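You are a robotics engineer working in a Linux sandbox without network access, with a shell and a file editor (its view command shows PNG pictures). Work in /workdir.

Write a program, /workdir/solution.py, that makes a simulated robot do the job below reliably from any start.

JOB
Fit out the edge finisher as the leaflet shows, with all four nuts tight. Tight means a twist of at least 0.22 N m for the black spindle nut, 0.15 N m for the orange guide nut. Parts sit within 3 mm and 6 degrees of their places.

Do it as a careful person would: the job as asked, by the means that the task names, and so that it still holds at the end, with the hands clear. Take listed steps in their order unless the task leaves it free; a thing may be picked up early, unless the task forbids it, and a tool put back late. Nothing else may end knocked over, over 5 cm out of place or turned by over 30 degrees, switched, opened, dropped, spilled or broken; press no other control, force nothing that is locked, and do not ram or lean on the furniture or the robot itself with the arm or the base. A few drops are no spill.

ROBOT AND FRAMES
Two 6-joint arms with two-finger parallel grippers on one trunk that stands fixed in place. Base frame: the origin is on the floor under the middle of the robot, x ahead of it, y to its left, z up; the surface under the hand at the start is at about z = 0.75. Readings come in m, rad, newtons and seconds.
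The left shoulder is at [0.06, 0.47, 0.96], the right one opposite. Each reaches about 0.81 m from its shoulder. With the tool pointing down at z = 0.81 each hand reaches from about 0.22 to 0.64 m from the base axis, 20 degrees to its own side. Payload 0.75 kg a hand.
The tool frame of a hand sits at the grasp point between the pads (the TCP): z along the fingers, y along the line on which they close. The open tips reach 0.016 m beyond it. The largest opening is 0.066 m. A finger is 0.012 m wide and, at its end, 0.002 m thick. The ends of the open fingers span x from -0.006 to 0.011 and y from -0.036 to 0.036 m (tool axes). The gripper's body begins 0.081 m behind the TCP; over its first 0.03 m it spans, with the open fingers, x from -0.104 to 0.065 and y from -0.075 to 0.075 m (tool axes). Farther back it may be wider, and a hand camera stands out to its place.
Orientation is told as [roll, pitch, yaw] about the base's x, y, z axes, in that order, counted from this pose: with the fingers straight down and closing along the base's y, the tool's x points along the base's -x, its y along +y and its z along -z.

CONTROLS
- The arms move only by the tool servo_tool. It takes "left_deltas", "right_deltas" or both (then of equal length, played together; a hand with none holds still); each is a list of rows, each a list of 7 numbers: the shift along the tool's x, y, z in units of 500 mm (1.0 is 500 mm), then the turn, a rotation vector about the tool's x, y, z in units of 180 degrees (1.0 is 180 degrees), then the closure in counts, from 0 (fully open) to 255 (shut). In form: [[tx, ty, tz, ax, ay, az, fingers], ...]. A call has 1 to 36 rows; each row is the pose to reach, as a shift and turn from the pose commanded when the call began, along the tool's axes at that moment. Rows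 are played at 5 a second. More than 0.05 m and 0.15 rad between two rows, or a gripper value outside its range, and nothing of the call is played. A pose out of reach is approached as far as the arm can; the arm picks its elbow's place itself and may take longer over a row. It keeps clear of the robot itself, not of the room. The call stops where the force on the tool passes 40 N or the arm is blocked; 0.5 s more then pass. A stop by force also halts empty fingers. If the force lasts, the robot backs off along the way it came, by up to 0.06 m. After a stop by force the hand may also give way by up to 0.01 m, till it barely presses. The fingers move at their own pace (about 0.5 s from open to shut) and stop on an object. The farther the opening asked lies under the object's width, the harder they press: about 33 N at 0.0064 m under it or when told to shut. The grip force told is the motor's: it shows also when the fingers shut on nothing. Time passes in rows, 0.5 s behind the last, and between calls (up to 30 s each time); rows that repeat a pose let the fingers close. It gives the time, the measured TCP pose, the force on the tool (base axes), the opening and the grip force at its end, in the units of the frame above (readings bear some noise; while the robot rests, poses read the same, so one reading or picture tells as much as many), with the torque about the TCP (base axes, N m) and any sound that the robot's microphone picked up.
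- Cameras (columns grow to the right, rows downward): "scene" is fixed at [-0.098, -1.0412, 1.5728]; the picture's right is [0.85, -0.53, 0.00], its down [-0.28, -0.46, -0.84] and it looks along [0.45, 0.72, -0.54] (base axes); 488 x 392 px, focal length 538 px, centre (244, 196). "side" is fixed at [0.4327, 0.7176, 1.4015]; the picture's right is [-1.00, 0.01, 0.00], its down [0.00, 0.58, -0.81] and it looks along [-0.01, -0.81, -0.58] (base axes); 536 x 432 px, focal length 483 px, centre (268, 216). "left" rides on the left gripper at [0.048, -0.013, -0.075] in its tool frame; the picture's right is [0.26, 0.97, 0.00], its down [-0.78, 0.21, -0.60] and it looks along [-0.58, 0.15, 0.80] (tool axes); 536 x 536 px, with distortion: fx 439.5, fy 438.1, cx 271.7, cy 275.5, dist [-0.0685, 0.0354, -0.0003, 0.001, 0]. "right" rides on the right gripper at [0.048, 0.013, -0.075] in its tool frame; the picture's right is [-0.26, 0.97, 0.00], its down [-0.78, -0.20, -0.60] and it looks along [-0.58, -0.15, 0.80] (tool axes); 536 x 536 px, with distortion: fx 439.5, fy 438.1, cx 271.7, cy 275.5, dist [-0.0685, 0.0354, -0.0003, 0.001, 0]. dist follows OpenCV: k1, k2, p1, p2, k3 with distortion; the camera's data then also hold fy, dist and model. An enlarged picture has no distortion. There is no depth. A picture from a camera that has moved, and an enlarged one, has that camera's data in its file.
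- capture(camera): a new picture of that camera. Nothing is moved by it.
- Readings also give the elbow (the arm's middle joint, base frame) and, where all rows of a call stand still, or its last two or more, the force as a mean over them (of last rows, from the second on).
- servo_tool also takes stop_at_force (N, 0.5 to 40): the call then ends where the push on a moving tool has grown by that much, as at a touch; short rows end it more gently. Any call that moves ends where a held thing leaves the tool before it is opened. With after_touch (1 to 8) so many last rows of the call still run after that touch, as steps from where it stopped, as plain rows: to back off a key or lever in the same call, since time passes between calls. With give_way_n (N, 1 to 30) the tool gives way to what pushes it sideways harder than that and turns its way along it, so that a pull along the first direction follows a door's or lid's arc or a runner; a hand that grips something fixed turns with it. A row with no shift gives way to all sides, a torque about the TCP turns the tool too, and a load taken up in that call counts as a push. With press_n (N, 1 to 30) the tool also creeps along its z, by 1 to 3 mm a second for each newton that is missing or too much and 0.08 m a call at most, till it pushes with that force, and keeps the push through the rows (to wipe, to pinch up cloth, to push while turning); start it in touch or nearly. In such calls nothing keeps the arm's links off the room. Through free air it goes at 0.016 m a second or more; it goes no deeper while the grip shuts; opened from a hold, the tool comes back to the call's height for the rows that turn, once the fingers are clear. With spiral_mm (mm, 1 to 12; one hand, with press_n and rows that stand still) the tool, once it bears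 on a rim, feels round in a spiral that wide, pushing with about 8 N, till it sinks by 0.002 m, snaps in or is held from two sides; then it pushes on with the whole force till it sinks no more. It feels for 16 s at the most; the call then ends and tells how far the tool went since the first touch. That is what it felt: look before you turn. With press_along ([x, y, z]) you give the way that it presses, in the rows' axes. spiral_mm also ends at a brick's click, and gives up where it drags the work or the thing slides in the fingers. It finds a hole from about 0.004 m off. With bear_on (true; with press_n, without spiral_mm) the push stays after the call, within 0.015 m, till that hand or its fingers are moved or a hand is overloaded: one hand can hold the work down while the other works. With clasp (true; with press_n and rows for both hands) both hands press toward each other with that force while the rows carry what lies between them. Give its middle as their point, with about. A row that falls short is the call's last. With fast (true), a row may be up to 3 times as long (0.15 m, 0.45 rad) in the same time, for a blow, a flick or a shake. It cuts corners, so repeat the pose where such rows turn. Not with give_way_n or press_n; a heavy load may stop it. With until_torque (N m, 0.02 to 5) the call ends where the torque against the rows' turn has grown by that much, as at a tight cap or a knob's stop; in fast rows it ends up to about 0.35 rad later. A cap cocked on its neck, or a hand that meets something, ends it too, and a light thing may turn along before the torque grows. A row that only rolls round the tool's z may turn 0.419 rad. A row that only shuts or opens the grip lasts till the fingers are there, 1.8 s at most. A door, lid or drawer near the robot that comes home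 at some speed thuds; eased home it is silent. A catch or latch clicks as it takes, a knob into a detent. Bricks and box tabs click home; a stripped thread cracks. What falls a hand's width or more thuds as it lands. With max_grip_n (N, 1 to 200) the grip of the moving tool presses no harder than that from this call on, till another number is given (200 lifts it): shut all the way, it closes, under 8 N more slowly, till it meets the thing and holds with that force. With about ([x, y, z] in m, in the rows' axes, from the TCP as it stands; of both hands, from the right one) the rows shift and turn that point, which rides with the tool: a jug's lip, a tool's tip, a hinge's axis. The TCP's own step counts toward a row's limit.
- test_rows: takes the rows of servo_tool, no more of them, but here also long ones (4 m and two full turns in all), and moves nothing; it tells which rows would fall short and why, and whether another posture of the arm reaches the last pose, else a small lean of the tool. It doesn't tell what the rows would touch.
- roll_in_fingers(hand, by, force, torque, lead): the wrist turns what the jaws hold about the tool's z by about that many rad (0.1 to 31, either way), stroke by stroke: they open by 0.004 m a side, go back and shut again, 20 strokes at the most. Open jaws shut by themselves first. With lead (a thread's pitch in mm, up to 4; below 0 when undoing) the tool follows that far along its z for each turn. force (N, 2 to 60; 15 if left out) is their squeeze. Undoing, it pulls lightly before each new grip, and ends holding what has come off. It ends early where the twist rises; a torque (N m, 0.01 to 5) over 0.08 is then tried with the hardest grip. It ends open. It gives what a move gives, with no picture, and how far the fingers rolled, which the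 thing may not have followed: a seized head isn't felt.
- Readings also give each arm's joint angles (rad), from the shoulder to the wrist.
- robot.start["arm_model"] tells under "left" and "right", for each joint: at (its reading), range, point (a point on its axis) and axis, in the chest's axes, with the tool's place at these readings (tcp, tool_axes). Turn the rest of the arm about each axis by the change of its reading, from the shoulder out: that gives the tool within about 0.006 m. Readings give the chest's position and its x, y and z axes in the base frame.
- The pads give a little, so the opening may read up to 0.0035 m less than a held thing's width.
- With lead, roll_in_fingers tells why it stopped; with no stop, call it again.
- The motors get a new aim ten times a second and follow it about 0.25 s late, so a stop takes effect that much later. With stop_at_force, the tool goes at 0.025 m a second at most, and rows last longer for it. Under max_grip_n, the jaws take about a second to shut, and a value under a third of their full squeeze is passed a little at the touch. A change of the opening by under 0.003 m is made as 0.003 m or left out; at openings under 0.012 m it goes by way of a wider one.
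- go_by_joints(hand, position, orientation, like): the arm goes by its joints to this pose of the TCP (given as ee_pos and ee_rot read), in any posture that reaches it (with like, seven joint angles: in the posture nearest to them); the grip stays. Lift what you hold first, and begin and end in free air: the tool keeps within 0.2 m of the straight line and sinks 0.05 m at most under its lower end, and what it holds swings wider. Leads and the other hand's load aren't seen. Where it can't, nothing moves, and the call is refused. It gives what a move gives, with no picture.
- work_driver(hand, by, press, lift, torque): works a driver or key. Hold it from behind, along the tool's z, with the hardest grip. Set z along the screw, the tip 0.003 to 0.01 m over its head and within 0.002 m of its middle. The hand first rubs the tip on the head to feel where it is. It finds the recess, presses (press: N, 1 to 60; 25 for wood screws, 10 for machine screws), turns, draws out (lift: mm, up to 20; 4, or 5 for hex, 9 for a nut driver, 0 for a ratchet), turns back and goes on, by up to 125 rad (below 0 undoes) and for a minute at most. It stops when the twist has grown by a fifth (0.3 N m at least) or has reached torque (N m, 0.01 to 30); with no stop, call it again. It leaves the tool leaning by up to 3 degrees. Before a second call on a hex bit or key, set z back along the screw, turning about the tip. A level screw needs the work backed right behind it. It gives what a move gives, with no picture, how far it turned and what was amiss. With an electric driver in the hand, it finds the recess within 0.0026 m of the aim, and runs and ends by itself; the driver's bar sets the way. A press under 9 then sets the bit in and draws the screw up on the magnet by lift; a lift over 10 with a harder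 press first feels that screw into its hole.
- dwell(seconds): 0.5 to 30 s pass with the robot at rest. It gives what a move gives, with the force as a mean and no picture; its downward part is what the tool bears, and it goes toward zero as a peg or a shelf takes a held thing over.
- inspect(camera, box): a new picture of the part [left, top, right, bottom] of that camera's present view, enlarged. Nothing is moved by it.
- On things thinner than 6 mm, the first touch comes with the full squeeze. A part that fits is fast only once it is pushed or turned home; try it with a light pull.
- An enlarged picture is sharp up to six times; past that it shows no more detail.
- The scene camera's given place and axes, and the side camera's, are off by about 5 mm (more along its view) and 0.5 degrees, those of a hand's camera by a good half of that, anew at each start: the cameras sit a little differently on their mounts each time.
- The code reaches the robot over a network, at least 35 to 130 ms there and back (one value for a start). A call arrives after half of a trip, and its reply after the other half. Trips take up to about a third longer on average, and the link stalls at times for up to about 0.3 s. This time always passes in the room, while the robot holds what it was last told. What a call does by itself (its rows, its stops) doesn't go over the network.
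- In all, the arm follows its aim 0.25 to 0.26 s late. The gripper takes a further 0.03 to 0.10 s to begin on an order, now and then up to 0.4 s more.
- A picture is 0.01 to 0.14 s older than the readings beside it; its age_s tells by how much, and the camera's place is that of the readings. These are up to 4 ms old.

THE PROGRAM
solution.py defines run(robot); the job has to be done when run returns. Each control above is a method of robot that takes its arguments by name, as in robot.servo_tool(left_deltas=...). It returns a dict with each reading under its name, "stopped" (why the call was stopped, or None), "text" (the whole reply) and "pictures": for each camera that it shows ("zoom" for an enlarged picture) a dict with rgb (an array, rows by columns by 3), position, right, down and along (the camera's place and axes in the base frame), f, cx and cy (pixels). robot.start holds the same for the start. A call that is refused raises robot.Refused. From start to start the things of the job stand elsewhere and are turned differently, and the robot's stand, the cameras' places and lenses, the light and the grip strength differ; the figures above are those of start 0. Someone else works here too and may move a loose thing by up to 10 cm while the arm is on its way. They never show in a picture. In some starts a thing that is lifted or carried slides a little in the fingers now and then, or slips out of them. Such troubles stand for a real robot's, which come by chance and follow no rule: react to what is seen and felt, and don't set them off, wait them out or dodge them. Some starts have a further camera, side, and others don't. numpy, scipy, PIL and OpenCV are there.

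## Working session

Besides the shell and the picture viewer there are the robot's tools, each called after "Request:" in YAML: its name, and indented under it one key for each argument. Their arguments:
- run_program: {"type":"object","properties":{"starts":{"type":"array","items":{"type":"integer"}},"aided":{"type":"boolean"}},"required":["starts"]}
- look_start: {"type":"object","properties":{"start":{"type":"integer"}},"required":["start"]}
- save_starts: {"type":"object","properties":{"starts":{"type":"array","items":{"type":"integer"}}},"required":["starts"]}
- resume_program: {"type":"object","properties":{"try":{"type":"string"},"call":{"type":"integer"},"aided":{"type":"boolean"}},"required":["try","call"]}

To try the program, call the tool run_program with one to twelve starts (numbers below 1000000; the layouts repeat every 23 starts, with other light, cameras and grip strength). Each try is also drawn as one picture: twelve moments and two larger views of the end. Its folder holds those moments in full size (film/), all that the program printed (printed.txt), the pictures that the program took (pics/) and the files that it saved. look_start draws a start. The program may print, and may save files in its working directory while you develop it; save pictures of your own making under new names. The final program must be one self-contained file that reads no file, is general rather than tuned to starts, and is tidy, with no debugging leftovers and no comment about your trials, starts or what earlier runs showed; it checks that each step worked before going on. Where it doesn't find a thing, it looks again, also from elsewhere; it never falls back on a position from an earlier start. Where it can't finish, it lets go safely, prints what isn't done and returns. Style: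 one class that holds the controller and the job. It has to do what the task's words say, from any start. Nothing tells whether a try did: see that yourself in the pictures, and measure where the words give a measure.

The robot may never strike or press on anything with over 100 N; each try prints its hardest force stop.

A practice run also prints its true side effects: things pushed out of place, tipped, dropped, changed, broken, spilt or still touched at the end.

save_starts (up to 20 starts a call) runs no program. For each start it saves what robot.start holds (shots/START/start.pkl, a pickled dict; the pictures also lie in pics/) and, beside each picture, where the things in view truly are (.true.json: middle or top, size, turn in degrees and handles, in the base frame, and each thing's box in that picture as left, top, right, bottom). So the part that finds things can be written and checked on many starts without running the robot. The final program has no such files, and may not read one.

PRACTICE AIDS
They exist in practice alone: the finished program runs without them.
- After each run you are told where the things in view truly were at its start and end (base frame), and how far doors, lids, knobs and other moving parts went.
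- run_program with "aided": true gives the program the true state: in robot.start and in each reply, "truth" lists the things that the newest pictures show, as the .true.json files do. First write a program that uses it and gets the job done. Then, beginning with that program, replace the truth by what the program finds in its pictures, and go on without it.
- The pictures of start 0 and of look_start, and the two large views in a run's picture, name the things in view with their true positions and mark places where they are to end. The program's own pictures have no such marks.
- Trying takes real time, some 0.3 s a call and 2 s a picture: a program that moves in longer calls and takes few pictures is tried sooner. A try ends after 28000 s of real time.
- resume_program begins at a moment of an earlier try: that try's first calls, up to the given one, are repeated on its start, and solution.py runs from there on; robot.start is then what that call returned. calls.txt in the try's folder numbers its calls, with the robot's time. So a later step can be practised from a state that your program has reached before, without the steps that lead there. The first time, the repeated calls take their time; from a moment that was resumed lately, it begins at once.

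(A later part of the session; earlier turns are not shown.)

Request:
run_program:
  starts: [8,15,16,18,19,21]
  aided: true

```text
start 8: the program ran to its end; ended at 2474 s after 1527 calls; force stops 0; side effects: none; picture: runs/050_start8/film.png
truly, at the start (base frame, m): steel collar middle [0.329, 0.382, 0.754], turned -159.0 degrees; sanding drum middle [0.481, 0.267, 0.771], turned -17.0 degrees; steel collar middle [0.364, 0.31, 0.754], turned 123.0 degrees; steel collar middle [0.384, 0.111, 0.754], turned 87.0 degrees; grooved burnisher middle [0.461, -0.169, 0.766], turned 91.0 degrees; brass spacer middle [0.571, -0.158, 0.756], turned -10.0 degrees; felt buff middle [0.327, -0.216, 0.759], turned -135.0 degrees; steel collar middle [0.327, -0.013, 0.754], turned -102.0 degrees; strap guide middle [0.267, -0.015, 0.756], turned -94.0 degrees; beeswax stick middle [0.393, -0.051, 0.777], turned 77.0 degrees; little gum jar middle [0.662, 0.321, 0.77], turned 68.0 degrees; black spindle nut middle [0.618, 0.204, 0.758], turned -45.0 degrees; orange guide nut middle [0.345, 0.201, 0.758], turned 38.0 degrees; black spindle nut middle [0.633, -0.18, 0.758], turned -71.0 degrees; orange guide nut middle [0.607, -0.033, 0.758], turned 4.0 degrees
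truly, at the end (base frame, m): steel collar middle [0.507, 0.01, 0.877], turned -120.0 degrees; sanding drum middle [0.507, 0.11, 0.832], turned -28.0 degrees; steel collar middle [0.508, 0.11, 0.857], turned 113.0 degrees; steel collar middle [0.507, 0.01, 0.806], turned 50.0 degrees; grooved burnisher middle [0.507, 0.01, 0.827], turned 71.0 degrees; brass spacer middle [0.507, 0.01, 0.849], turned -53.0 degrees; felt buff middle [0.507, 0.01, 0.864], turned 164.0 degrees; steel collar middle [0.507, 0.11, 0.806], turned -102.0 degrees; strap guide middle [0.436, 0.059, 0.808], turned -90.0 degrees; beeswax stick middle [0.555, -0.047, 0.829], turned 90.0 degrees; little gum jar middle [0.552, 0.163, 0.822], turned 58.0 degrees; black spindle nut middle [0.507, 0.11, 0.87], turned -63.0 degrees; orange guide nut middle [0.435, 0.155, 0.822], turned 9.0 degrees; black spindle nut middle [0.507, 0.01, 0.89], turned -118.0 degrees; orange guide nut middle [0.435, -0.035, 0.822], turned -45.0 degrees; scrap tray middle [0.445, -0.383, 0.763], turned -90.0 degrees

start 15: the program ran to its end; ended at 2484 s after 1462 calls; force stops 0; side effects: none; picture: runs/050_start15/film.png
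truly, at the start (base frame, m): steel collar middle [0.334, 0.342, 0.754], turned 160.0 degrees; sanding drum middle [0.529, 0.352, 0.771], turned -156.0 degrees; steel collar middle [0.427, 0.216, 0.754], turned 16.0 degrees; steel collar middle [0.671, -0.155, 0.754], turned -44.0 degrees; grooved burnisher middle [0.243, -0.216, 0.766], turned 17.0 degrees; brass spacer middle [0.547, -0.03, 0.756], turned 121.0 degrees; felt buff middle [0.261, -0.055, 0.759], turned -92.0 degrees; steel collar middle [0.274, -0.122, 0.754], turned -89.0 degrees; strap guide middle [0.297, 0.106, 0.756], turned -85.0 degrees; beeswax stick middle [0.419, -0.295, 0.777], turned -107.0 degrees; little gum jar middle [0.55, 0.282, 0.77], turned 26.0 degrees; black spindle nut middle [0.232, 0.155, 0.758], turned 144.0 degrees; orange guide nut middle [0.258, 0.253, 0.758], turned -143.0 degrees; black spindle nut middle [0.486, -0.259, 0.758], turned -13.0 degrees; orange guide nut middle [0.41, -0.184, 0.758], turned 157.0 degrees
truly, at the end (base frame, m): steel collar middle [0.457, 0.06, 0.857], turned 169.0 degrees; sanding drum middle [0.456, 0.06, 0.832], turned 164.0 degrees; steel collar middle [0.457, 0.061, 0.806], turned -5.0 degrees; steel collar middle [0.456, -0.04, 0.877], turned -25.0 degrees; grooved burnisher middle [0.458, -0.04, 0.827], turned -27.0 degrees; felt buff middle [0.457, -0.04, 0.864], turned -63.0 degrees; steel collar middle [0.456, -0.04, 0.806], turned -130.0 degrees; strap guide middle [0.386, 0.009, 0.808], turned -90.0 degrees; beeswax stick middle [0.504, -0.097, 0.829], turned -90.0 degrees; little gum jar middle [0.503, 0.113, 0.822], turned 5.0 degrees; black spindle nut middle [0.457, 0.06, 0.87], turned -82.0 degrees; orange guide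 nut middle [0.385, 0.105, 0.822], turned 143.0 degrees; black spindle nut middle [0.457, -0.04, 0.89], turned -66.0 degrees; orange guide nut middle [0.385, -0.085, 0.822], turned 130.0 degrees; scrap tray middle [0.395, -0.433, 0.763], turned -90.0 degrees; care tray middle [0.396, 0.5, 0.764], turned -90.0 degrees

start 16: the program ran to its end; ended at 2391 s after 1530 calls; force stops 0; side effects: none; picture: runs/050_start16/film.png
truly, at the start (base frame, m): steel collar middle [0.617, 0.325, 0.754], turned 86.0 degrees; sanding drum middle [0.523, 0.337, 0.771], turned 114.0 degrees; steel collar middle [0.596, 0.045, 0.754], turned 81.0 degrees; steel collar middle [0.568, -0.095, 0.754], turned -38.0 degrees; grooved burnisher middle [0.433, -0.169, 0.766], turned 82.0 degrees; brass spacer middle [0.39, -0.231, 0.756], turned 83.0 degrees; felt buff middle [0.525, -0.181, 0.759], turned -167.0 degrees; steel collar middle [0.616, -0.205, 0.754], turned -136.0 degrees; strap guide middle [0.358, -0.041, 0.756], turned -90.0 degrees; beeswax stick middle [0.413, -0.102, 0.777], turned 104.0 degrees; little gum jar middle [0.337, 0.375, 0.77], turned 123.0 degrees; black spindle nut middle [0.381, 0.158, 0.758], turned -132.0 degrees; orange guide nut middle [0.293, 0.265, 0.758], turned -111.0 degrees; black spindle nut middle [0.291, -0.149, 0.758], turned -83.0 degrees; orange guide nut middle [0.457, -0.09, 0.758], turned 83.0 degrees; scrap tray middle [0.445, -0.383, 0.763], turned -90.0 degrees
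truly, at the end (base frame, m): steel collar middle [0.507, 0.111, 0.806], turned 59.0 degrees; sanding drum middle [0.507, 0.11, 0.832], turned 94.0 degrees; steel collar middle [0.506, 0.01, 0.806], turned 100.0 degrees; steel collar middle [0.508, 0.11, 0.857], turned -19.0 degrees; grooved burnisher middle [0.508, 0.01, 0.827], turned 53.0 degrees; brass spacer middle [0.507, 0.01, 0.849], turned 152.0 degrees; felt buff middle [0.507, 0.01, 0.864], turned -119.0 degrees; steel collar middle [0.507, 0.009, 0.877], turned -96.0 degrees; strap guide middle [0.434, 0.061, 0.808], turned -90.0 degrees; beeswax stick middle [0.555, -0.047, 0.829], turned -1.0 degrees; little gum jar middle [0.552, 0.163, 0.822], turned 112.0 degrees; black spindle nut middle [0.507, 0.11, 0.87], turned 67.0 degrees; orange guide nut middle [0.435, 0.155, 0.822], turned -162.0 degrees; black spindle nut middle [0.507, 0.01, 0.89], turned -117.0 degrees; orange guide nut middle [0.435, -0.035, 0.822], turned 16.0 degrees; scrap tray middle [0.445, -0.383, 0.763], turned -90.0 degrees

start 18: the program ran to its end; ended at 2476 s after 1538 calls; force stops 1, the hardest at 43 N; side effects: none; picture: runs/050_start18/film.png
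truly, at the start (base frame, m): steel collar middle [0.446, 0.186, 0.754], turned 166.0 degrees; sanding drum middle [0.297, 0.198, 0.771], turned -11.0 degrees; steel collar middle [0.333, 0.017, 0.754], turned -9.0 degrees; steel collar middle [0.599, -0.197, 0.754], turned -99.0 degrees; grooved burnisher middle [0.606, -0.279, 0.766], turned -47.0 degrees; brass spacer middle [0.659, -0.345, 0.756], turned -60.0 degrees; felt buff middle [0.491, -0.34, 0.759], turned 163.0 degrees; steel collar middle [0.306, -0.429, 0.754], turned 89.0 degrees; strap guide middle [0.294, -0.158, 0.756], turned -88.0 degrees; beeswax stick middle [0.422, -0.331, 0.777], turned -30.0 degrees; little gum jar middle [0.388, 0.03, 0.77], turned 16.0 degrees; black spindle nut middle [0.526, 0.074, 0.758], turned 168.0 degrees; orange guide nut middle [0.288, 0.102, 0.758], turned 44.0 degrees; black spindle nut middle [0.296, -0.364, 0.758], turned 75.0 degrees; orange guide nut middle [0.352, -0.301, 0.758], turned -148.0 degrees; scrap tray middle [0.445, -0.583, 0.763], turned -90.0 degrees
truly, at the end (base frame, m): steel collar middle [0.507, -0.09, 0.857], turned 124.0 degrees; sanding drum middle [0.507, -0.09, 0.832], turned -41.0 degrees; steel collar middle [0.508, -0.09, 0.806], turned -29.0 degrees; steel collar middle [0.507, -0.19, 0.877], turned -75.0 degrees; grooved burnisher middle [0.506, -0.19, 0.827], turned 43.0 degrees; brass spacer middle [0.507, -0.189, 0.849], turned -42.0 degrees; felt buff middle [0.507, -0.19, 0.864], turned 174.0 degrees; steel collar middle [0.507, -0.19, 0.806], turned 178.0 degrees; strap guide middle [0.435, -0.141, 0.808], turned -90.0 degrees; beeswax stick middle [0.555, -0.246, 0.829], turned -90.0 degrees; little gum jar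 middle [0.553, -0.036, 0.822], turned 26.0 degrees; black spindle nut middle [0.507, -0.19, 0.89], turned 33.0 degrees; orange guide nut middle [0.435, -0.235, 0.822], turned -39.0 degrees; black spindle nut middle [0.507, -0.09, 0.87], turned -40.0 degrees; orange guide nut middle [0.435, -0.045, 0.822], turned -157.0 degrees; scrap tray middle [0.445, -0.583, 0.763], turned -90.0 degrees

start 19: the program ran to its end; ended at 2515 s after 1512 calls; force stops 0; side effects: none; picture: runs/050_start19/film.png
truly, at the start (base frame, m): steel collar middle [0.349, 0.215, 0.754], turned 179.0 degrees; sanding drum middle [0.654, 0.105, 0.771], turned -15.0 degrees; steel collar middle [0.637, 0.329, 0.754], turned -173.0 degrees; steel collar middle [0.421, -0.06, 0.754], turned 90.0 degrees; grooved burnisher middle [0.352, -0.154, 0.766], turned 133.0 degrees; brass spacer middle [0.35, 0.049, 0.756], turned 111.0 degrees; felt buff middle [0.561, -0.201, 0.759], turned 85.0 degrees; steel collar middle [0.444, -0.158, 0.754], turned -144.0 degrees; strap guide middle [0.429, 0.163, 0.756], turned -91.0 degrees; beeswax stick middle [0.654, -0.279, 0.777], turned -5.0 degrees; little gum jar middle [0.553, 0.248, 0.77], turned -150.0 degrees; black spindle nut middle [0.481, 0.325, 0.758], turned -175.0 degrees; orange guide nut middle [0.485, 0.162, 0.758], turned 110.0 degrees; black spindle nut middle [0.373, -0.264, 0.758], turned -175.0 degrees; orange guide nut middle [0.66, -0.163, 0.758], turned -162.0 degrees; scrap tray middle [0.495, -0.433, 0.763], turned -90.0 degrees
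truly, at the end (base frame, m): steel collar middle [0.349, 0.215, 0.754], turned 179.0 degrees; sanding drum middle [0.656, 0.154, 0.771], turned -3.0 degrees; steel collar middle [0.557, 0.06, 0.806], turned 157.0 degrees; steel collar middle [0.557, -0.04, 0.806], turned 138.0 degrees; grooved burnisher middle [0.352, -0.154, 0.766], turned 133.0 degrees; brass spacer middle [0.35, 0.049, 0.756], turned 111.0 degrees; felt buff middle [0.561, -0.201, 0.759], turned 85.0 degrees; steel collar middle [0.444, -0.158, 0.754], turned -144.0 degrees; strap guide middle [0.405, 0.052, 0.756], turned -98.0 degrees; beeswax stick middle [0.605, -0.097, 0.829], turned -1.0 degrees; little gum jar middle [0.602, 0.114, 0.822], turned -145.0 degrees; black spindle nut middle [0.481, 0.325, 0.758], turned -175.0 degrees; orange guide nut middle [0.485, 0.162, 0.758], turned 110.0 degrees; black spindle nut middle [0.373, -0.264, 0.758], turned -175.0 degrees; orange guide nut middle [0.66, -0.163, 0.758], turned -162.0 degrees; care tray middle [0.496, 0.5, 0.764], turned -90.0 degrees

start 21: the program ran to its end; ended at 2479 s after 1555 calls; force stops 0; side effects: none; picture: runs/050_start21/film.png
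truly, at the start (base frame, m): steel collar middle [0.333, 0.351, 0.754], turned -68.0 degrees; sanding drum middle [0.556, 0.291, 0.771], turned -170.0 degrees; steel collar middle [0.387, 0.266, 0.754], turned 171.0 degrees; steel collar middle [0.341, -0.231, 0.754], turned -30.0 degrees; grooved burnisher middle [0.275, -0.188, 0.766], turned -74.0 degrees; brass spacer middle [0.604, 0.052, 0.756], turned 163.0 degrees; felt buff middle [0.637, -0.144, 0.759], turned 52.0 degrees; steel collar middle [0.508, -0.218, 0.754], turned -2.0 degrees; strap guide middle [0.316, 0.005, 0.756], turned 72.0 degrees; beeswax stick middle [0.616, -0.241, 0.777], turned -49.0 degrees; little gum jar middle [0.327, 0.275, 0.77], turned -69.0 degrees; black spindle nut middle [0.407, 0.394, 0.758], turned -8.0 degrees; orange guide nut middle [0.402, 0.21, 0.758], turned -99.0 degrees; black spindle nut middle [0.515, -0.102, 0.758], turned 180.0 degrees; orange guide nut middle [0.362, -0.165, 0.758], turned 85.0 degrees; scrap tray middle [0.445, -0.383, 0.763], turned -90.0 degrees
truly, at the end (base frame, m): steel collar middle [0.508, 0.11, 0.857], turned -38.0 degrees; sanding drum middle [0.507, 0.111, 0.832], turned 173.0 degrees; steel collar middle [0.507, 0.109, 0.806], turned 160.0 degrees; steel collar middle [0.507, 0.009, 0.877], turned -82.0 degrees; grooved burnisher middle [0.507, 0.01, 0.827], turned -144.0 degrees; brass spacer middle [0.506, 0.01, 0.849], turned 154.0 degrees; felt buff middle [0.507, 0.01, 0.864], turned 71.0 degrees; steel collar middle [0.507, 0.01, 0.806], turned -25.0 degrees; strap guide middle [0.435, 0.061, 0.808], turned 90.0 degrees; beeswax stick middle [0.554, -0.047, 0.829], turned 0.0 degrees; little gum jar middle [0.553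, 0.162, 0.822], turned -60.0 degrees; black spindle nut middle [0.507, 0.11, 0.87], turned -121.0 degrees; orange guide nut middle [0.435, 0.155, 0.822], turned -116.0 degrees; black spindle nut middle [0.507, 0.01, 0.89], turned 46.0 degrees; orange guide nut middle [0.435, -0.035, 0.822], turned -86.0 degrees; care tray middle [0.446, 0.55, 0.764], turned -90.0 degrees
```

```bash
cd /workdir; ls; ls runs | tail -20; wc -l src/*.py; for k in 8 15 16 18 19 21; do echo "== $k"; grep -E "Setback|Stopped|Trace|!!|RELAY|RESCUE|fitted out" runs/050_start$k/o.txt | cut -c1-200; done
```

```text
__pycache__
dev
pics
runs
shots
solution.py
src
src_bak_044
src_bak_047
start0
v
046_start6
047_start12
047_start13
047_start14
047_start15
047_start16
047_start17
047_start18
047_start19
047_start20
047_start21
047_start22
048_start19
049_start13
050_start15
050_start16
050_start18
050_start19
050_start21
050_start8
   293 src/00_head.py
   245 src/10_arm.py
   348 src/20_fit.py
    48 src/30_parts.py
   155 src/35_survey.py
   136 src/40_room.py
   204 src/45_plan.py
   347 src/50_hands.py
   114 src/60_job.py
     4 src/90_run.py
  1894 total
== 8
#111 RESCUE rake orange nut left at [115. -93.] cost 4.0 lean 0.64 head -0.36 cant 0.60 [  -0. -100.    0.]
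Setback: the orange nut is no longer where it was.
#190 RESCUE rake orange nut left at [115. -92.] cost 4.4 lean 0.64 head -0.36 cant 0.60 [  -0. -120.    0.]
#567    !! stopped in row 1 (right hand): the held thing left the tool; the commanded pose is now the measured one None
Setback: the right arm did not get where it was sent (stopped in row 1 (right hand): the held thing left the tool; the commanded pose is now the measured one).
The edge finisher is fitted out and its four nuts are tight.
== 15
#111 RESCUE rake spacer left at [103. -39.] cost 4.3 lean 0.68 head -0.03 cant 0.60 [  -0. -120.    0.]
Setback: the spacer is no longer where it was.
#189 RESCUE rake spacer left at [103. -39.] cost 4.3 lean 0.68 head -0.03 cant 0.60 [  -0. -120.    0.]
#1055    !! stopped in row 5 (left hand): the held thing left the tool; the commanded pose is now the measured one None
Setback: the left arm did not get where it was sent (stopped in row 5 (left hand): the held thing left the tool; the commanded pose is now the measured one).
The edge finisher is fitted out and its four nuts are tight.
== 16
#111 RESCUE pinch collar right at [  72. -156.] cost 1.5 lean 0.39 head 1.23 cant 0.00 [1.1 0.  3.8]
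#141 RESCUE rake collar left at [100. -17.] cost 6.5 lean 0.81 head 0.01 cant 0.65 [  -0. -180.    0.]
#896    !! short row 1 (row 1: the arm is stretched; short by 0.0 m and 0.052 rad)
The edge finisher is fitted out and its four nuts are tight.
== 18
#269 PLAN drum left lean 0.00 z 17.0 from [-198.  338.] yaw -0.87 w 61 c 0.0 to [-190.  157.  -52.] yaw -1.05 c 0.0 RELAY
#487 PLAN collar left lean 0.00 z 2.5 from [-48. 327.] yaw -0.70 w 50 c 0.0 to [-159.  197.  -52.] yaw -1.05 c 0.0 RELAY
Setback: there is no room to take the collar to where it is needed.
#616 RESCUE rake collar right at [104. -58.] cost 7.2 lean 1.27 head 1.58 cant 0.00 [  -0. -120.    0.]
#702    !! stopped in row 1 (right hand): the force on the tool passed its limit at 43 N (the readings are from after the stop); the commanded pose is now the measured one None
#980 PLAN black nut left lean 0.20 z 5.7 from [ 31. 215.] yaw -0.70 w 52 c 0.5 to [-200.  148.  -52.] yaw -1.05 c 0.5 RELAY
The edge finisher is fitted out and its four nuts are tight.
== 19
#111 RESCUE rake drum left at [109.  96.] cost 7.6 lean 0.86 head -0.26 cant 0.30 [  0. 100.   0.]
Setback: the guide is no longer where it was.
#161 RESCUE rake drum left at [109.  95.] cost 7.7 lean 0.86 head -0.26 cant 0.30 [  0. 100.   0.]
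Setback: the drum is no longer where it was.
#245 RESCUE rake drum left at [109.  95.] cost 8.0 lean 1.28 head -1.48 cant -0.14 [  0. 160.   0.]
#470 RESCUE drag guide left at [-120.   55.] cost 0.8 lean 0.35 head -0.94 cant 0.00 [-39. -10.   0.]
Setback: no drum is to be seen.
Setback: no drum is to be seen.
Setback: no drum is to be seen.
Setback: no drum is to be seen.
Setback: no drum is to be seen.
Setback: no drum is to be seen.
Stopped: the drum could not be fitted to the short spindle.
== 21
#111 RESCUE rake spacer left at [109.  -8.] cost 8.0 lean 0.60 head -0.07 cant 0.52 [  -0. -140.    0.]
The edge finisher is fitted out and its four nuts are tight.
```

```bash
cd /workdir; cat src/00_head.py src/10_arm.py
```

```text
"""Fit out the edge finisher as its leaflet shows.

Lengths are in mm, angles in rad. Poses are 4 x 4 matrices. "World" is the robot's base frame as the
hand cameras see it. A hand's pose is that of its tip frame: the tool's axes, midway between the
ends of the fingers.
"""
from collections import namedtuple
from functools import partial
from types import SimpleNamespace

import cv2
import numpy as np
from scipy.spatial.transform import Rotation

HANDS = ("left", "right")
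JOINTS = [0, 1, 3, 4, 5, 6]            # the entries of a joint reading that move
UP = np.array([0.0, 0.0, 1.0])
TOOL_DOWN = np.diag([-1.0, 1.0, -1.0])
TABLE = 750.0
WRIST = 200.0                          # from the wrist's centre to the tool's grasp point
ARM_LENGTH = 606.0                     # from the shoulder to the wrist's centre
REACH = 600.0                          # farthest that centre is sent from the shoulder
UPPER_ARM_SLOPE = 0.19                 # the shoulder's joint lets the upper arm point no lower
WRIST_BEND = 0.33                      # a straighter wrist would whirl round at the least turn
TRUNK = 150.0                          # a hand stays ahead of this x
BLOCKED = 14.0                         # fingers that lag this far behind their aim have met something
LOOKOUT_HEIGHT = 1035.0
OPEN = 66.0
TIP = np.array([3.5, 0.0, 16.0])       # the ends of the fingers in the tool frame
FINGER_END = np.array([4.9, 2.2, 0.0]) # the half sizes of the shut fingers' end

# The machine's frame: in the middle of its top plate, x toward its back, y to the left.
PLATE_HEIGHT = 52.0
PLATE = (81.4, 126.6)
BODY = (85.0, 130.0)
POSTS = {                              # x, y, radius, height
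    "short spindle": (12.2, 50.0, 5.0, 74.0),
    "long spindle": (12.2, -50.0, 5.0, 94.0),
    "left stud": (-59.8, 95.0, 3.0, 25.6),
    "right stud": (-59.8, -95.0, 3.0, 25.6),
}
ROUND_SOCKET = (58.2, 103.0, 21.7, 13.5)
SQUARE_SOCKET = (60.1, -106.0, 14.7, 16.0)
SITES = {**POSTS, "round socket": ROUND_SOCKET, "square socket": SQUARE_SOCKET, "studs": (-59.8, 0.0, 3.0, 25.6)}
FITTINGS = {                           # x, y, half sizes and top of the room that they are left
    "switch": (-89.0, -98.0, 7.0, 17.0, -12.0),
    "cord": (102.0, 60.0, 18.0, 4.0, -26.0),
}
PITCH = {"black nut": 1.5, "orange nut": 1.0}
TIGHT = {"black nut": 0.22, "orange nut": 0.15}    # N m
WRIST_FRICTION = 0.06                  # N m; it shows in the readings of the twist

# A part's frame lies in the middle of its underside. Its radius is half its width if it is not round.
# The face of its top ends in a bevel that drops to the rim; the mouth is the radius of its hole at the top.
Shape = namedtuple("Shape", "radius height face rim drop mouth")
PARTS = {
    "collar": Shape(16.0, 9.0, 15.2, 16.0, 0.85, 6.25),
    "drum": Shape(21.4, 42.0, 20.45, 21.38, 1.05, 6.25),
    "burnisher": Shape(23.8, 32.0, 23.0, 24.0, 1.2, 6.25),
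    "spacer": Shape(11.0, 12.0, 10.2, 11.0, 0.85, 6.25),
    "felt": Shape(27.0, 18.0, 25.0, 27.0, 2.0, 6.25),
    "black nut": Shape(17.0, 16.0, 16.05, 0.0, 0.0, 5.95),
    "orange nut": Shape(12.5, 16.0, 11.5, 0.0, 0.0, 3.95),
    "jar": Shape(16.5, 40.0, 16.0, 17.0, 1.15, 0.0),
    "wax": Shape(10.0, 55.0, 9.65, 0.0, 0.5, 0.0),
    "guide": Shape(12.0, 12.0, 11.9, 0.0, 0.1, 4.0),
}
GUIDE_HALF_LENGTH = 110.0
GUIDE_HOLE = 95.0
GRIPS = {                              # how far above a part's underside the fingers may end, the best first
    "collar": (2.5,), "drum": (17.0, 26.0, 34.0), "burnisher": (13.0, 24.0), "spacer": (3.5,), "felt": (6.0, 10.0),
    "black nut": (5.0, 9.0), "orange nut": (5.0, 9.0), "jar": (21.0, 34.0), "wax": (29.0, 43.0), "guide": (3.5,),
}
FULL_GRIP = 200.0                      # N, as a limit on the squeeze
SQUEEZE = {"felt": 7.0}                # the limit for what is soft
LEANS = (0.0, 0.1, 0.2, 0.3, 0.4, 0.5, 0.6, -0.15, -0.3)
RAKE_LEANS = (0.4, 0.6)                # for taking the guide by one end, to push things with the other
STAND_OFF = 7.0                        # how far behind such a thing it is set down
DIRECTIONS = np.arange(24) * np.pi / 12
SLACK = 4.0                            # the least gap between an open finger and a part
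EASY = 5.0                             # a grasp that costs more is worth moving the part beforehand

# Colours, counted from that of the table's wood: ranges of log brightness, log red / green, log green / blue.
WOOD = ((-0.9, 0.35), (-0.05, 0.05), (-0.09, 0.09))
BENCH = ((-0.5, 0.15), (-0.24, -0.19), (-0.36, -0.3))
DARK = ((-1.3, -0.4), (-0.22, -0.13), (-0.35, -0.24))
CREAM = ((0.15, 0.7), (-0.2, -0.11), (-0.28, -0.17))
YELLOW = ((-0.7, 0.6), (-0.1, 0.1), (0.2, 0.6))
TINTS = {
    "collar": ((-0.3, 1.0), (-0.24, -0.13), (-0.37, -0.24)),
    "drum": DARK,
    "burnisher": ((-1.1, -0.1), (-0.08, 0.35), (-0.3, -0.09)),
    "spacer": YELLOW,
    "felt": CREAM,
    "black nut": DARK,
    "orange nut": ((-0.6, 0.2), (0.2, 0.5), (0.1, 0.9)),
    "jar": ((-0.7, 0.2), (-0.8, -0.33), (-1.0, -0.52)),
    "wax": YELLOW,
    "guide": CREAM,
}

# The job: each part with its place in the machine's frame, in the leaflet's order.
Step = namedtuple("Step", "kind site seat")
STEPS = [
    Step("jar", "round socket", 0.0), Step("wax", "square socket", 0.0),
    Step("collar", "short spindle", 0.0), Step("collar", "long spindle", 0.0),
    Step("drum", "short spindle", 9.0), Step("burnisher", "long spindle", 9.0),
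    Step("spacer", "long spindle", 41.0),
    Step("felt", "long spindle", 53.0),
    Step("collar", "short spindle", 51.0), Step("collar", "long spindle", 71.0),
    Step("black nut", "short spindle", 60.0), Step("black nut", "long spindle", 80.0),
    Step("guide", "studs", 0.0),
    Step("orange nut", "left stud", 12.0), Step("orange nut", "right stud", 12.0),
]

ATTEMPTS = 6                           # at each step
RESCUES = 16                           # how often parts may be moved to handier places
MAP = (380, 480)                       # half the size of the maps of the table, which lie in the machine's frame


class Setback(Exception):
    """A step did not work out."""


# ---------------------------------------------------------------------------------------- geometry

def turn(vector):
    return cv2.Rodrigues(np.asarray(vector, float).reshape(3))[0]


def turn_vector(rotation):
    return Rotation.from_matrix(rotation).as_rotvec()


def pose(rotation=None, position=(0, 0, 0)):
    result = np.eye(4)
    result[:3, 3] = position
    if rotation is not None:
        result[:3, :3] = rotation
    return result


def inverse(p):
    return pose(p[:3, :3].T, -p[:3, :3].T @ p[:3, 3])


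def apply(p, points):
    return np.asarray(points, float) @ p[:3, :3].T + p[:3, 3]


def shifted(p, shift):
    return pose(p[:3, :3], p[:3, 3] + shift)


def nudge(step):
    """The pose of a small shift and turn, given as six numbers."""
    return pose(turn(step[3:]), step[:3])


def difference(a, b):
    """The shift and turn from a to b, in a's axes."""
    relative = inverse(a) @ b
    return np.r_[relative[:3, 3], turn_vector(relative[:3, :3])]


def between(a, b, share):
    return a @ nudge(difference(a, b) * share)


def steps_between(a, b, shift, angle):
    """How many steps of this size at most lead from one pose to another."""
    step = difference(a, b)
    return int(max(np.linalg.norm(step[:3]) / shift, np.linalg.norm(step[3:]) / angle)) + 1


def attitude(yaw, lean):
    """Fingers closing level, leaning from straight down toward the direction yaw."""
    return turn(UP * yaw) @ turn([0, -lean, 0]) @ TOOL_DOWN


def wrap(angle, period=2 * np.pi):
    return (angle + period / 2) % period - period / 2


def levelled(p, z):
    """The same place and heading, upright and at this height."""
    return pose(turn(UP * heading(p[:, 0])), (p[0, 3], p[1, 3], z))


def dot(a, b):
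    return (a * b).sum(-1)


def heading(vector):
    return float(np.arctan2(vector[1], vector[0]))


def along(angle):
    return np.array([np.cos(angle), np.sin(angle), 0.0])


def lattice(extent, steps):
    """Points that fill a box of these half sizes round the origin."""
    axes = [np.arange(-round(half / step), round(half / step) + 1) * step for half, step in np.broadcast(extent, steps)]
    return np.stack(np.meshgrid(*axes, indexing="ij"), -1).reshape(-1, len(axes))


def segment(a, b, count):
    """Points on a straight edge, with its direction."""
    a, b = np.asarray(a, float), np.asarray(b, float)
    share = (np.arange(count) + 0.5) / count
    return a + share[:, None] * (b - a), np.tile((b - a) / np.linalg.norm(b - a), (count, 1))


def arc(centre, radius, z, start, end, count):
    """Points on a level arc, with its direction."""
    angle = start + (np.arange(count) + 0.5) / count * (end - start)
    cos, sin = np.cos(angle), np.sin(angle)
    points = np.stack([centre[0] + radius * cos, centre[1] + radius * sin, np.full(count, z)], 1)
    return points, np.stack([-sin, cos, np.zeros(count)], 1)


def cylinder_outline(eye, centre, radius, low, high, count):
    """The near foot, a side, the far rim and the other side of an upright cylinder."""
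    offset = eye[:2] - centre[:2]
    middle = heading(offset)
    half = np.arccos(min(radius / max(np.linalg.norm(offset), 1e-6), 0.999))
    first, second = (np.asarray(centre[:2]) + radius * along(middle + s * half)[:2] for s in (1, -1))
    side = max(2, int((high - low) / 4))
    return [arc(centre, radius, low, middle - half, middle + half, count),
            segment([*first, low], [*first, high], side),
            arc(centre, radius, high, middle + half, middle - half + 2 * np.pi, count),
            segment([*second, high], [*second, low], side)]


def box_outline(eye, centre, half, low, high, spacing):
    """The outline of an upright box, and the near edges of its top."""
    corners = [np.asarray(centre[:2]) + np.multiply(half, s) for s in ((1, -1), (1, 1), (-1, 1), (-1, -1))]
    facing = [(eye[:2] - c) @ along(i * np.pi / 2)[:2] > 0 for i, c in enumerate(corners)]
    outline, creases = [], []
    for i, a in enumerate(corners):
        b = corners[(i + 1) % 4]
        count = max(2, int(np.linalg.norm(b - a) / spacing))
        z, following = (low if facing[k % 4] else high for k in (i, i + 1))
        outline.append(segment([*a, z], [*b, z], count))
        if facing[i]:
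            creases.append(segment([*a, high], [*b, high], count))
        if following != z:
            outline.append(segment([*b, z], [*b, following], max(2, int((high - low) / spacing))))
    return outline, creases


def gather(edges):
    """Join (edge, polarity) pairs. Polarity: 1 lighter inside, -1 darker inside, 0 any contrast."""
    return (np.vstack([e[0] for e, _ in edges]), np.vstack([e[1] for e, _ in edges]),
            np.concatenate([np.full(len(e[0]), p) for e, p in edges]))


def hidden(points, eye, centre, radius, low, high):
    """Which points an upright cylinder hides from the eye."""
    rays = eye - points
    rise = np.where(np.abs(rays[:, 2]) < 1e-6, 1e-6, rays[:, 2])
    first, last = (np.clip((z - points[:, 2]) / rise, 0, 1) for z in (low, high))
    nearest = ((np.asarray(centre[:2]) - points[:, :2]) * rays[:, :2]).sum(1) / ((rays[:, :2] ** 2).sum(1) + 1e-9)
    nearest = np.clip(nearest, first, last)
    gap = np.linalg.norm(points[:, :2] + nearest[:, None] * rays[:, :2] - centre[:2], axis=1)
    return (gap < radius) & (last > first)


def behind_machine(points, eye):
    """Which points the machine's body hides from the eye."""
    rays = eye - points
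    rays[np.abs(rays) < 1e-6] = 1e-6
    low, high = ((corner - points) / rays for corner in ((-BODY[0], -BODY[1], -PLATE_HEIGHT), (*BODY, 0)))
    return np.maximum(np.minimum(low, high).max(-1), 0) < np.maximum(low, high).min(-1)


def disc(radius):
    return cv2.getStructuringElement(cv2.MORPH_ELLIPSE, (2 * radius + 1, 2 * radius + 1))


def agreement(tints, ranges):
    """How well colours lie within these ranges, from 0 to 1."""
    low, high = np.transpose(ranges).astype("f4")
    excess = np.maximum(low - tints, tints - high) / np.float32([0.15, 0.04, 0.05])
    return np.clip(1 - excess.max(-1), 0, 1)


def sample(image, pixels):
    return cv2.remap(image, pixels[..., 0].astype("f4"), pixels[..., 1].astype("f4"), cv2.INTER_LINEAR,
                     borderMode=cv2.BORDER_REPLICATE)


class EdgeFinisherJob:
    """The controller of both arms and the job that they do."""

    def __init__(self, robot):
        self.robot = robot
        self.reading = robot.start
        self.arm = {hand: self.describe_arm(hand) for hand in HANDS}
        self.machine = None
        self.sightings = []            # pictures of the machine, for the calibration
        self.fitted = []               # the parts that are on the machine
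        self.loose = []                # the parts that lie about
        self.rescues = 0
        self.clutter = np.full(np.multiply(MAP, 2) + 1, -PLATE_HEIGHT, "f4")     # the height of other things

    # ------------------------------------------------------------------------------------ kinematics

    def describe_arm(self, hand):
        model = self.robot.start["arm_model"][hand]
        chest = 1000 * np.array(self.robot.start["chest position"])
        axes = np.array(model["axis"])[JOINTS]
        points = 1000 * np.array(model["point"])[JOINTS] + chest
        tool = pose(Rotation.from_matrix(np.array(model["tool_axes"]).T).as_matrix(),
                    1000 * np.array(model["tcp"]) + chest)
        mount = inverse(self.read_tool(hand)) @ self.given_pose(self.robot.start["pictures"][hand])
        arm = SimpleNamespace(
            axes=axes / np.linalg.norm(axes, axis=1)[:, None], points=points, tool=tool,
            at=np.array(model["at"])[JOINTS], limits=np.array(model["range"])[JOINTS], shoulder=points[1],
            side=1 if hand == "left" else -1, mount=mount, tip=inverse(mount) @ pose(None, TIP),
            errors=np.zeros(17), lead=np.zeros(6), reviews=0, closure=0, held=None, parked=False, troubles=[])
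        arm.aim = self.aim_for(arm, arm.at, arm.lead)
        return arm

    @staticmethod
    def forward(arm, angles):
        """The tool's pose as the motors tell it, and the joints' axes and points on them."""
        moved, axes, points = np.eye(4), np.empty((6, 3)), np.empty((6, 3))
        for i in range(6):
            axes[i], points[i] = moved[:3, :3] @ arm.axes[i], apply(moved, arm.points[i])
            rotation = turn(arm.axes[i] * (angles[i] - arm.at[i]))
            moved = moved @ pose(rotation, arm.points[i] - rotation @ arm.points[i])
        return moved @ arm.tool, axes, points

    def jacobian(self, arm, angles):
        tool, axes, points = self.forward(arm, angles)
        return tool, np.vstack([np.cross(axes, tool[:3, 3] - points).T, axes.T])

    def solve(self, arm, target, angles):
        """The joint angles for a tool pose, nearest to the given ones."""
        scale = np.array([1, 1, 1, WRIST, WRIST, WRIST])
        for _ in range(40):
            tool, jacobian = self.jacobian(arm, angles)
            error = scale * np.r_[target[:3, 3] - tool[:3, 3], turn_vector(target[:3, :3] @ tool[:3, :3].T)]
            if np.abs(error).max() < 0.01:
                break
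            jacobian = jacobian * scale[:, None]
            step = np.linalg.solve(jacobian.T @ jacobian + np.eye(6), jacobian.T @ error)
            angles = angles + step * min(1.0, 0.3 / np.abs(step).max())
            angles[2] = max(angles[2], 0.25)
        return angles

    def read_tool(self, hand):
        rotation = Rotation.from_euler("xyz", self.reading[hand + "_ee_rot"]).as_matrix() @ TOOL_DOWN
        return pose(rotation, 1000 * np.array(self.reading[hand + "_ee_pos"]))

    def read_angles(self, hand):
        return self.solve(self.arm[hand], self.read_tool(hand), np.array(self.reading[hand + "_joint angles"])[JOINTS])

    def opening(self, hand):
        return 1000 * self.reading[hand + "_grip_width"]

    def deviation(self, arm, angles):
        """What turns a pose told by the motors into the true one: the base's shift and tilt, the joints' offsets."""
        _, axes, points = self.forward(arm, angles)
        result = pose(None, arm.errors[:3])
        for axis, point, error in zip([(1, 0, 0), (0, 1, 0), *axes], [points[0], points[0], *points], arm.errors[3:11]):
            rotation = turn(np.multiply(axis, error))
            result = result @ pose(rotation, point - rotation @ point)
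        return result

    def camera_pose(self, arm, tool, angles):
        return self.deviation(arm, angles) @ tool @ arm.mount @ nudge(arm.errors[11:])

    def tip_pose(self, hand):
        arm = self.arm[hand]
        return self.camera_pose(arm, self.read_tool(hand), self.read_angles(hand)) @ arm.tip

    def angles_for(self, arm, tip, angles):
        """The joint readings at which the fingers truly have this pose, or the nearest within reach."""
        tool = self.within_reach(arm, tip) @ self.tool_in_tip(arm)
        for _ in range(2):
            angles = self.solve(arm, inverse(self.deviation(arm, angles)) @ tool, angles)
        return angles

    @staticmethod
    def tool_in_tip(arm):
        return inverse(arm.mount @ nudge(arm.errors[11:]) @ arm.tip)

    def stretch(self, arm, tips):
        """From the shoulder to the wrist's centre, for one or many poses of the fingers."""
        wrist = self.tool_in_tip(arm) @ (0, 0, -WRIST, 1)
        return (tips @ wrist)[..., :3] - arm.shoulder - arm.errors[:3]

    @staticmethod
    def room_to_trunk(tips):
        hull = np.array([(x, y, z, 1) for x in (-108, 62) for y in (-75, 75) for z in (-97, -235)])
        return (tips[..., 0, :] @ hull.T).min(-1) - TRUNK

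    def within_reach(self, arm, tip, margin=0.0):
        """The nearest pose of the fingers at this height that the arm can take."""
        wrist = self.stretch(arm, tip)
        room = np.sqrt(max((REACH - margin) ** 2 - wrist[2] ** 2, 1.0)) / np.linalg.norm(wrist[:2])
        tip = shifted(tip, np.r_[wrist[:2] * min(room - 1, 0), 0])
        return shifted(tip, (max(margin - self.room_to_trunk(tip), 0), 0, 0))

    # ---------------------------------------------------------------------------------------- motion

    def friction(self, arm, angles):
        """How far each joint's aim lies from it at rest, and the half width of its dead band."""
        stretch = np.linalg.norm((self.forward(arm, angles)[2][4] - arm.shoulder)[:2]) / 1000
        return (np.array([0, -0.058 * stretch, -0.006, 0, 0, 0]),
                np.array([0.0026, 0.006 + 0.029 * stretch, 0.0075, 0.002, 0.004, 0.003]))

    def aim_for(self, arm, angles, lead):
        """The aim at which the joints rest at these angles; lead tells where each is in its dead band, from -1 to 1."""
        sag, band = self.friction(arm, angles)
        return self.forward(arm, np.clip(angles + sag + band * lead, arm.limits[:, 0] + 0.05, arm.limits[:, 1] - 0.05))[0]

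    def call(self, name, **arguments):
        reply = getattr(self.robot, name)(**arguments)
        if "left_ee_pos" in reply:
            self.reading = reply
        return reply

    def play(self, hand, aims, **options):
        """Send a hand's aim through these poses and keep track of it. Tells why it was stopped, if it was."""
        arm = self.arm[hand]
        for first in range(0, len(aims), 36):
            steps = [difference(arm.aim, aim) for aim in aims[first:first + 36]]
            rows = [[*(step[:3] / 500).tolist(), *(step[3:] / np.pi).tolist(), arm.closure] for step in steps]
            reply = self.call("servo_tool", **{hand + "_deltas": rows}, **options)
            stopped = reply["stopped"] or next((name for name in reply if "out of reach" in name), None)
            if stopped:
                arm.lead, arm.reviews = np.zeros(6), 0
                arm.aim = self.aim_for(arm, self.read_angles(hand), arm.lead)
                return stopped
            arm.aim = arm.aim @ nudge(steps[-1])
        return None

    def follow(self, hand, tips, pace=40.0, free=True, **options):
        """Move the fingers through these poses, by pace per row, with the joints' friction allowed for."""
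        arm = self.arm[hand]
        arm.parked = False
        angles, last, aims = self.read_angles(hand), self.tip_pose(hand), [arm.aim]
        for tip in tips:
            count = steps_between(last, tip, pace, pace / 330)
            for k in range(count):
                following = self.angles_for(arm, between(last, tip, (k + 1) / count), angles)
                arm.lead, angles = np.clip(arm.lead + (following - angles) / 0.0015, -1, 1), following
                start, end = aims[-1], self.aim_for(arm, angles, arm.lead)
                rows = steps_between(start, end, 45, 0.135)
                aims += [between(start, end, (row + 1) / rows) for row in range(rows)]
            last = tip
        stopped = self.play(hand, aims[1:] + aims[-1:], **options)
        if free and not stopped:
            arm.reviews = min(arm.reviews + 1, 7)
            arm.aim = between(arm.aim, self.aim_for(arm, self.read_angles(hand), arm.lead), 1 / arm.reviews)
        return stopped

    def trim(self, hand, shift):
        """A small shift of the fingers, by the shift of the aim that comes nearest to it through the dead bands."""
        arm = self.arm[hand]
        angles = self.read_angles(hand)
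        sag, band = self.friction(arm, angles)
        tool, jacobian = self.jacobian(arm, angles)
        motion = jacobian[:3] + np.cross(jacobian[3:].T, tool[:3, :3] @ TIP).T
        response = np.linalg.inv(self.jacobian(arm, angles + sag + band * arm.lead)[1])[:, :3]
        best = np.asarray(shift, float)
        for size in ((6, 6, 14), (1.5, 1.5, 4), (0.3, 0.3, 1)):
            tries = best + lattice((1, 1, 1), 1 / 6) * size
            lead = band * arm.lead + tries @ response.T
            moved = (lead - np.clip(lead, -band, band)) @ motion.T
            best = tries[((((moved - shift) * (1, 1, 0.4)) ** 2).sum(1) + 0.002 * (tries ** 2).sum(1)).argmin()]
        stopped = self.play(hand, [shifted(arm.aim, best)] * 2)
        if not stopped:
            moved = (self.read_angles(hand) - angles) / band
            arm.lead = np.clip(arm.lead + response @ best / band - moved, -1, 1)
            arm.lead += (np.sign(moved) - arm.lead) * np.minimum(np.abs(moved), 1)
        return stopped

    def overtravel(self, hand):
        """How far the aim lies off the fingers beyond what sag and friction account for."""
        arm = self.arm[hand]
        angles = self.read_angles(hand)
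        sag, band = self.friction(arm, angles)
        lag = self.solve(arm, arm.aim, angles) - angles - sag
        return self.jacobian(arm, angles)[1][:3] @ (lag - np.clip(lag, -band, band))

    def settle(self, hand, tip, point=(0, 0, 0), level=0.5, height=1.5, angle=0.02):
        """Bring a point that rides with the fingers to where it is in the pose tip. Tells what is missing.

        Each move scatters by about a millimetre, so the limits widen as the attempts go on.
        """
        first = self.overtravel(hand)
        for attempt in range(24):
            now = self.tip_pose(hand)
            error, slack = apply(tip, point) - apply(now, point), 1 + (attempt / 9) ** 2
            askew = np.linalg.norm(difference(now, tip)[3:])
            if attempt < 3 and (askew > angle or np.linalg.norm(error[:2]) > 4 or abs(error[2]) > 5 + height):
                stopped = self.follow(hand, [tip], pace=10)
            elif np.linalg.norm(error[:2]) > level * slack or abs(error[2]) > height * slack ** 0.5:
                stopped = self.trim(hand, np.clip(0.85 * error, -4, 4))
            else:
                break
            if stopped or np.linalg.norm(self.overtravel(hand) - first) > BLOCKED:
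                break
        return apply(tip, point) - apply(self.tip_pose(hand), point)

    def sink(self, hand, goal, point, push=7.0, guided=np.inf):
        """Lower a point that rides with the fingers to the goal, and tell how far above it stays.

        It is not steered on the last, guided part of its way.
        """
        limit, sidesteps, left = np.clip(self.overtravel(hand)[2], -BLOCKED / 2, 0) - push, 4, []
        for _ in range(30):
            error = goal - apply(self.tip_pose(hand), point)
            if error[2] > -0.8 or self.overtravel(hand)[2] < limit or (len(left) > 4 and left[-5] + error[2] < 0.6):
                break
            shift = np.r_[np.clip(0.85 * error[:2], -2, 2) * (-error[2] > guided), 0]
            if sidesteps and np.linalg.norm(shift) > 0.8:
                sidesteps -= 1
            else:
                left.append(-error[2])
                shift[2] = max(error[2], -2.5)
            if self.trim(hand, shift):
                break
        return apply(self.tip_pose(hand), point)[2] - goal[2]

    def ask_opening(self, hand, width):
        """The fingers go to this opening during the next move."""
        self.arm[hand].closure = int(np.clip(round(255 * (1 - width / OPEN)), 0, 255))

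    def set_opening(self, hand, width, **options):
        self.ask_opening(hand, width)
        self.play(hand, [self.arm[hand].aim] * 2, **options)
```

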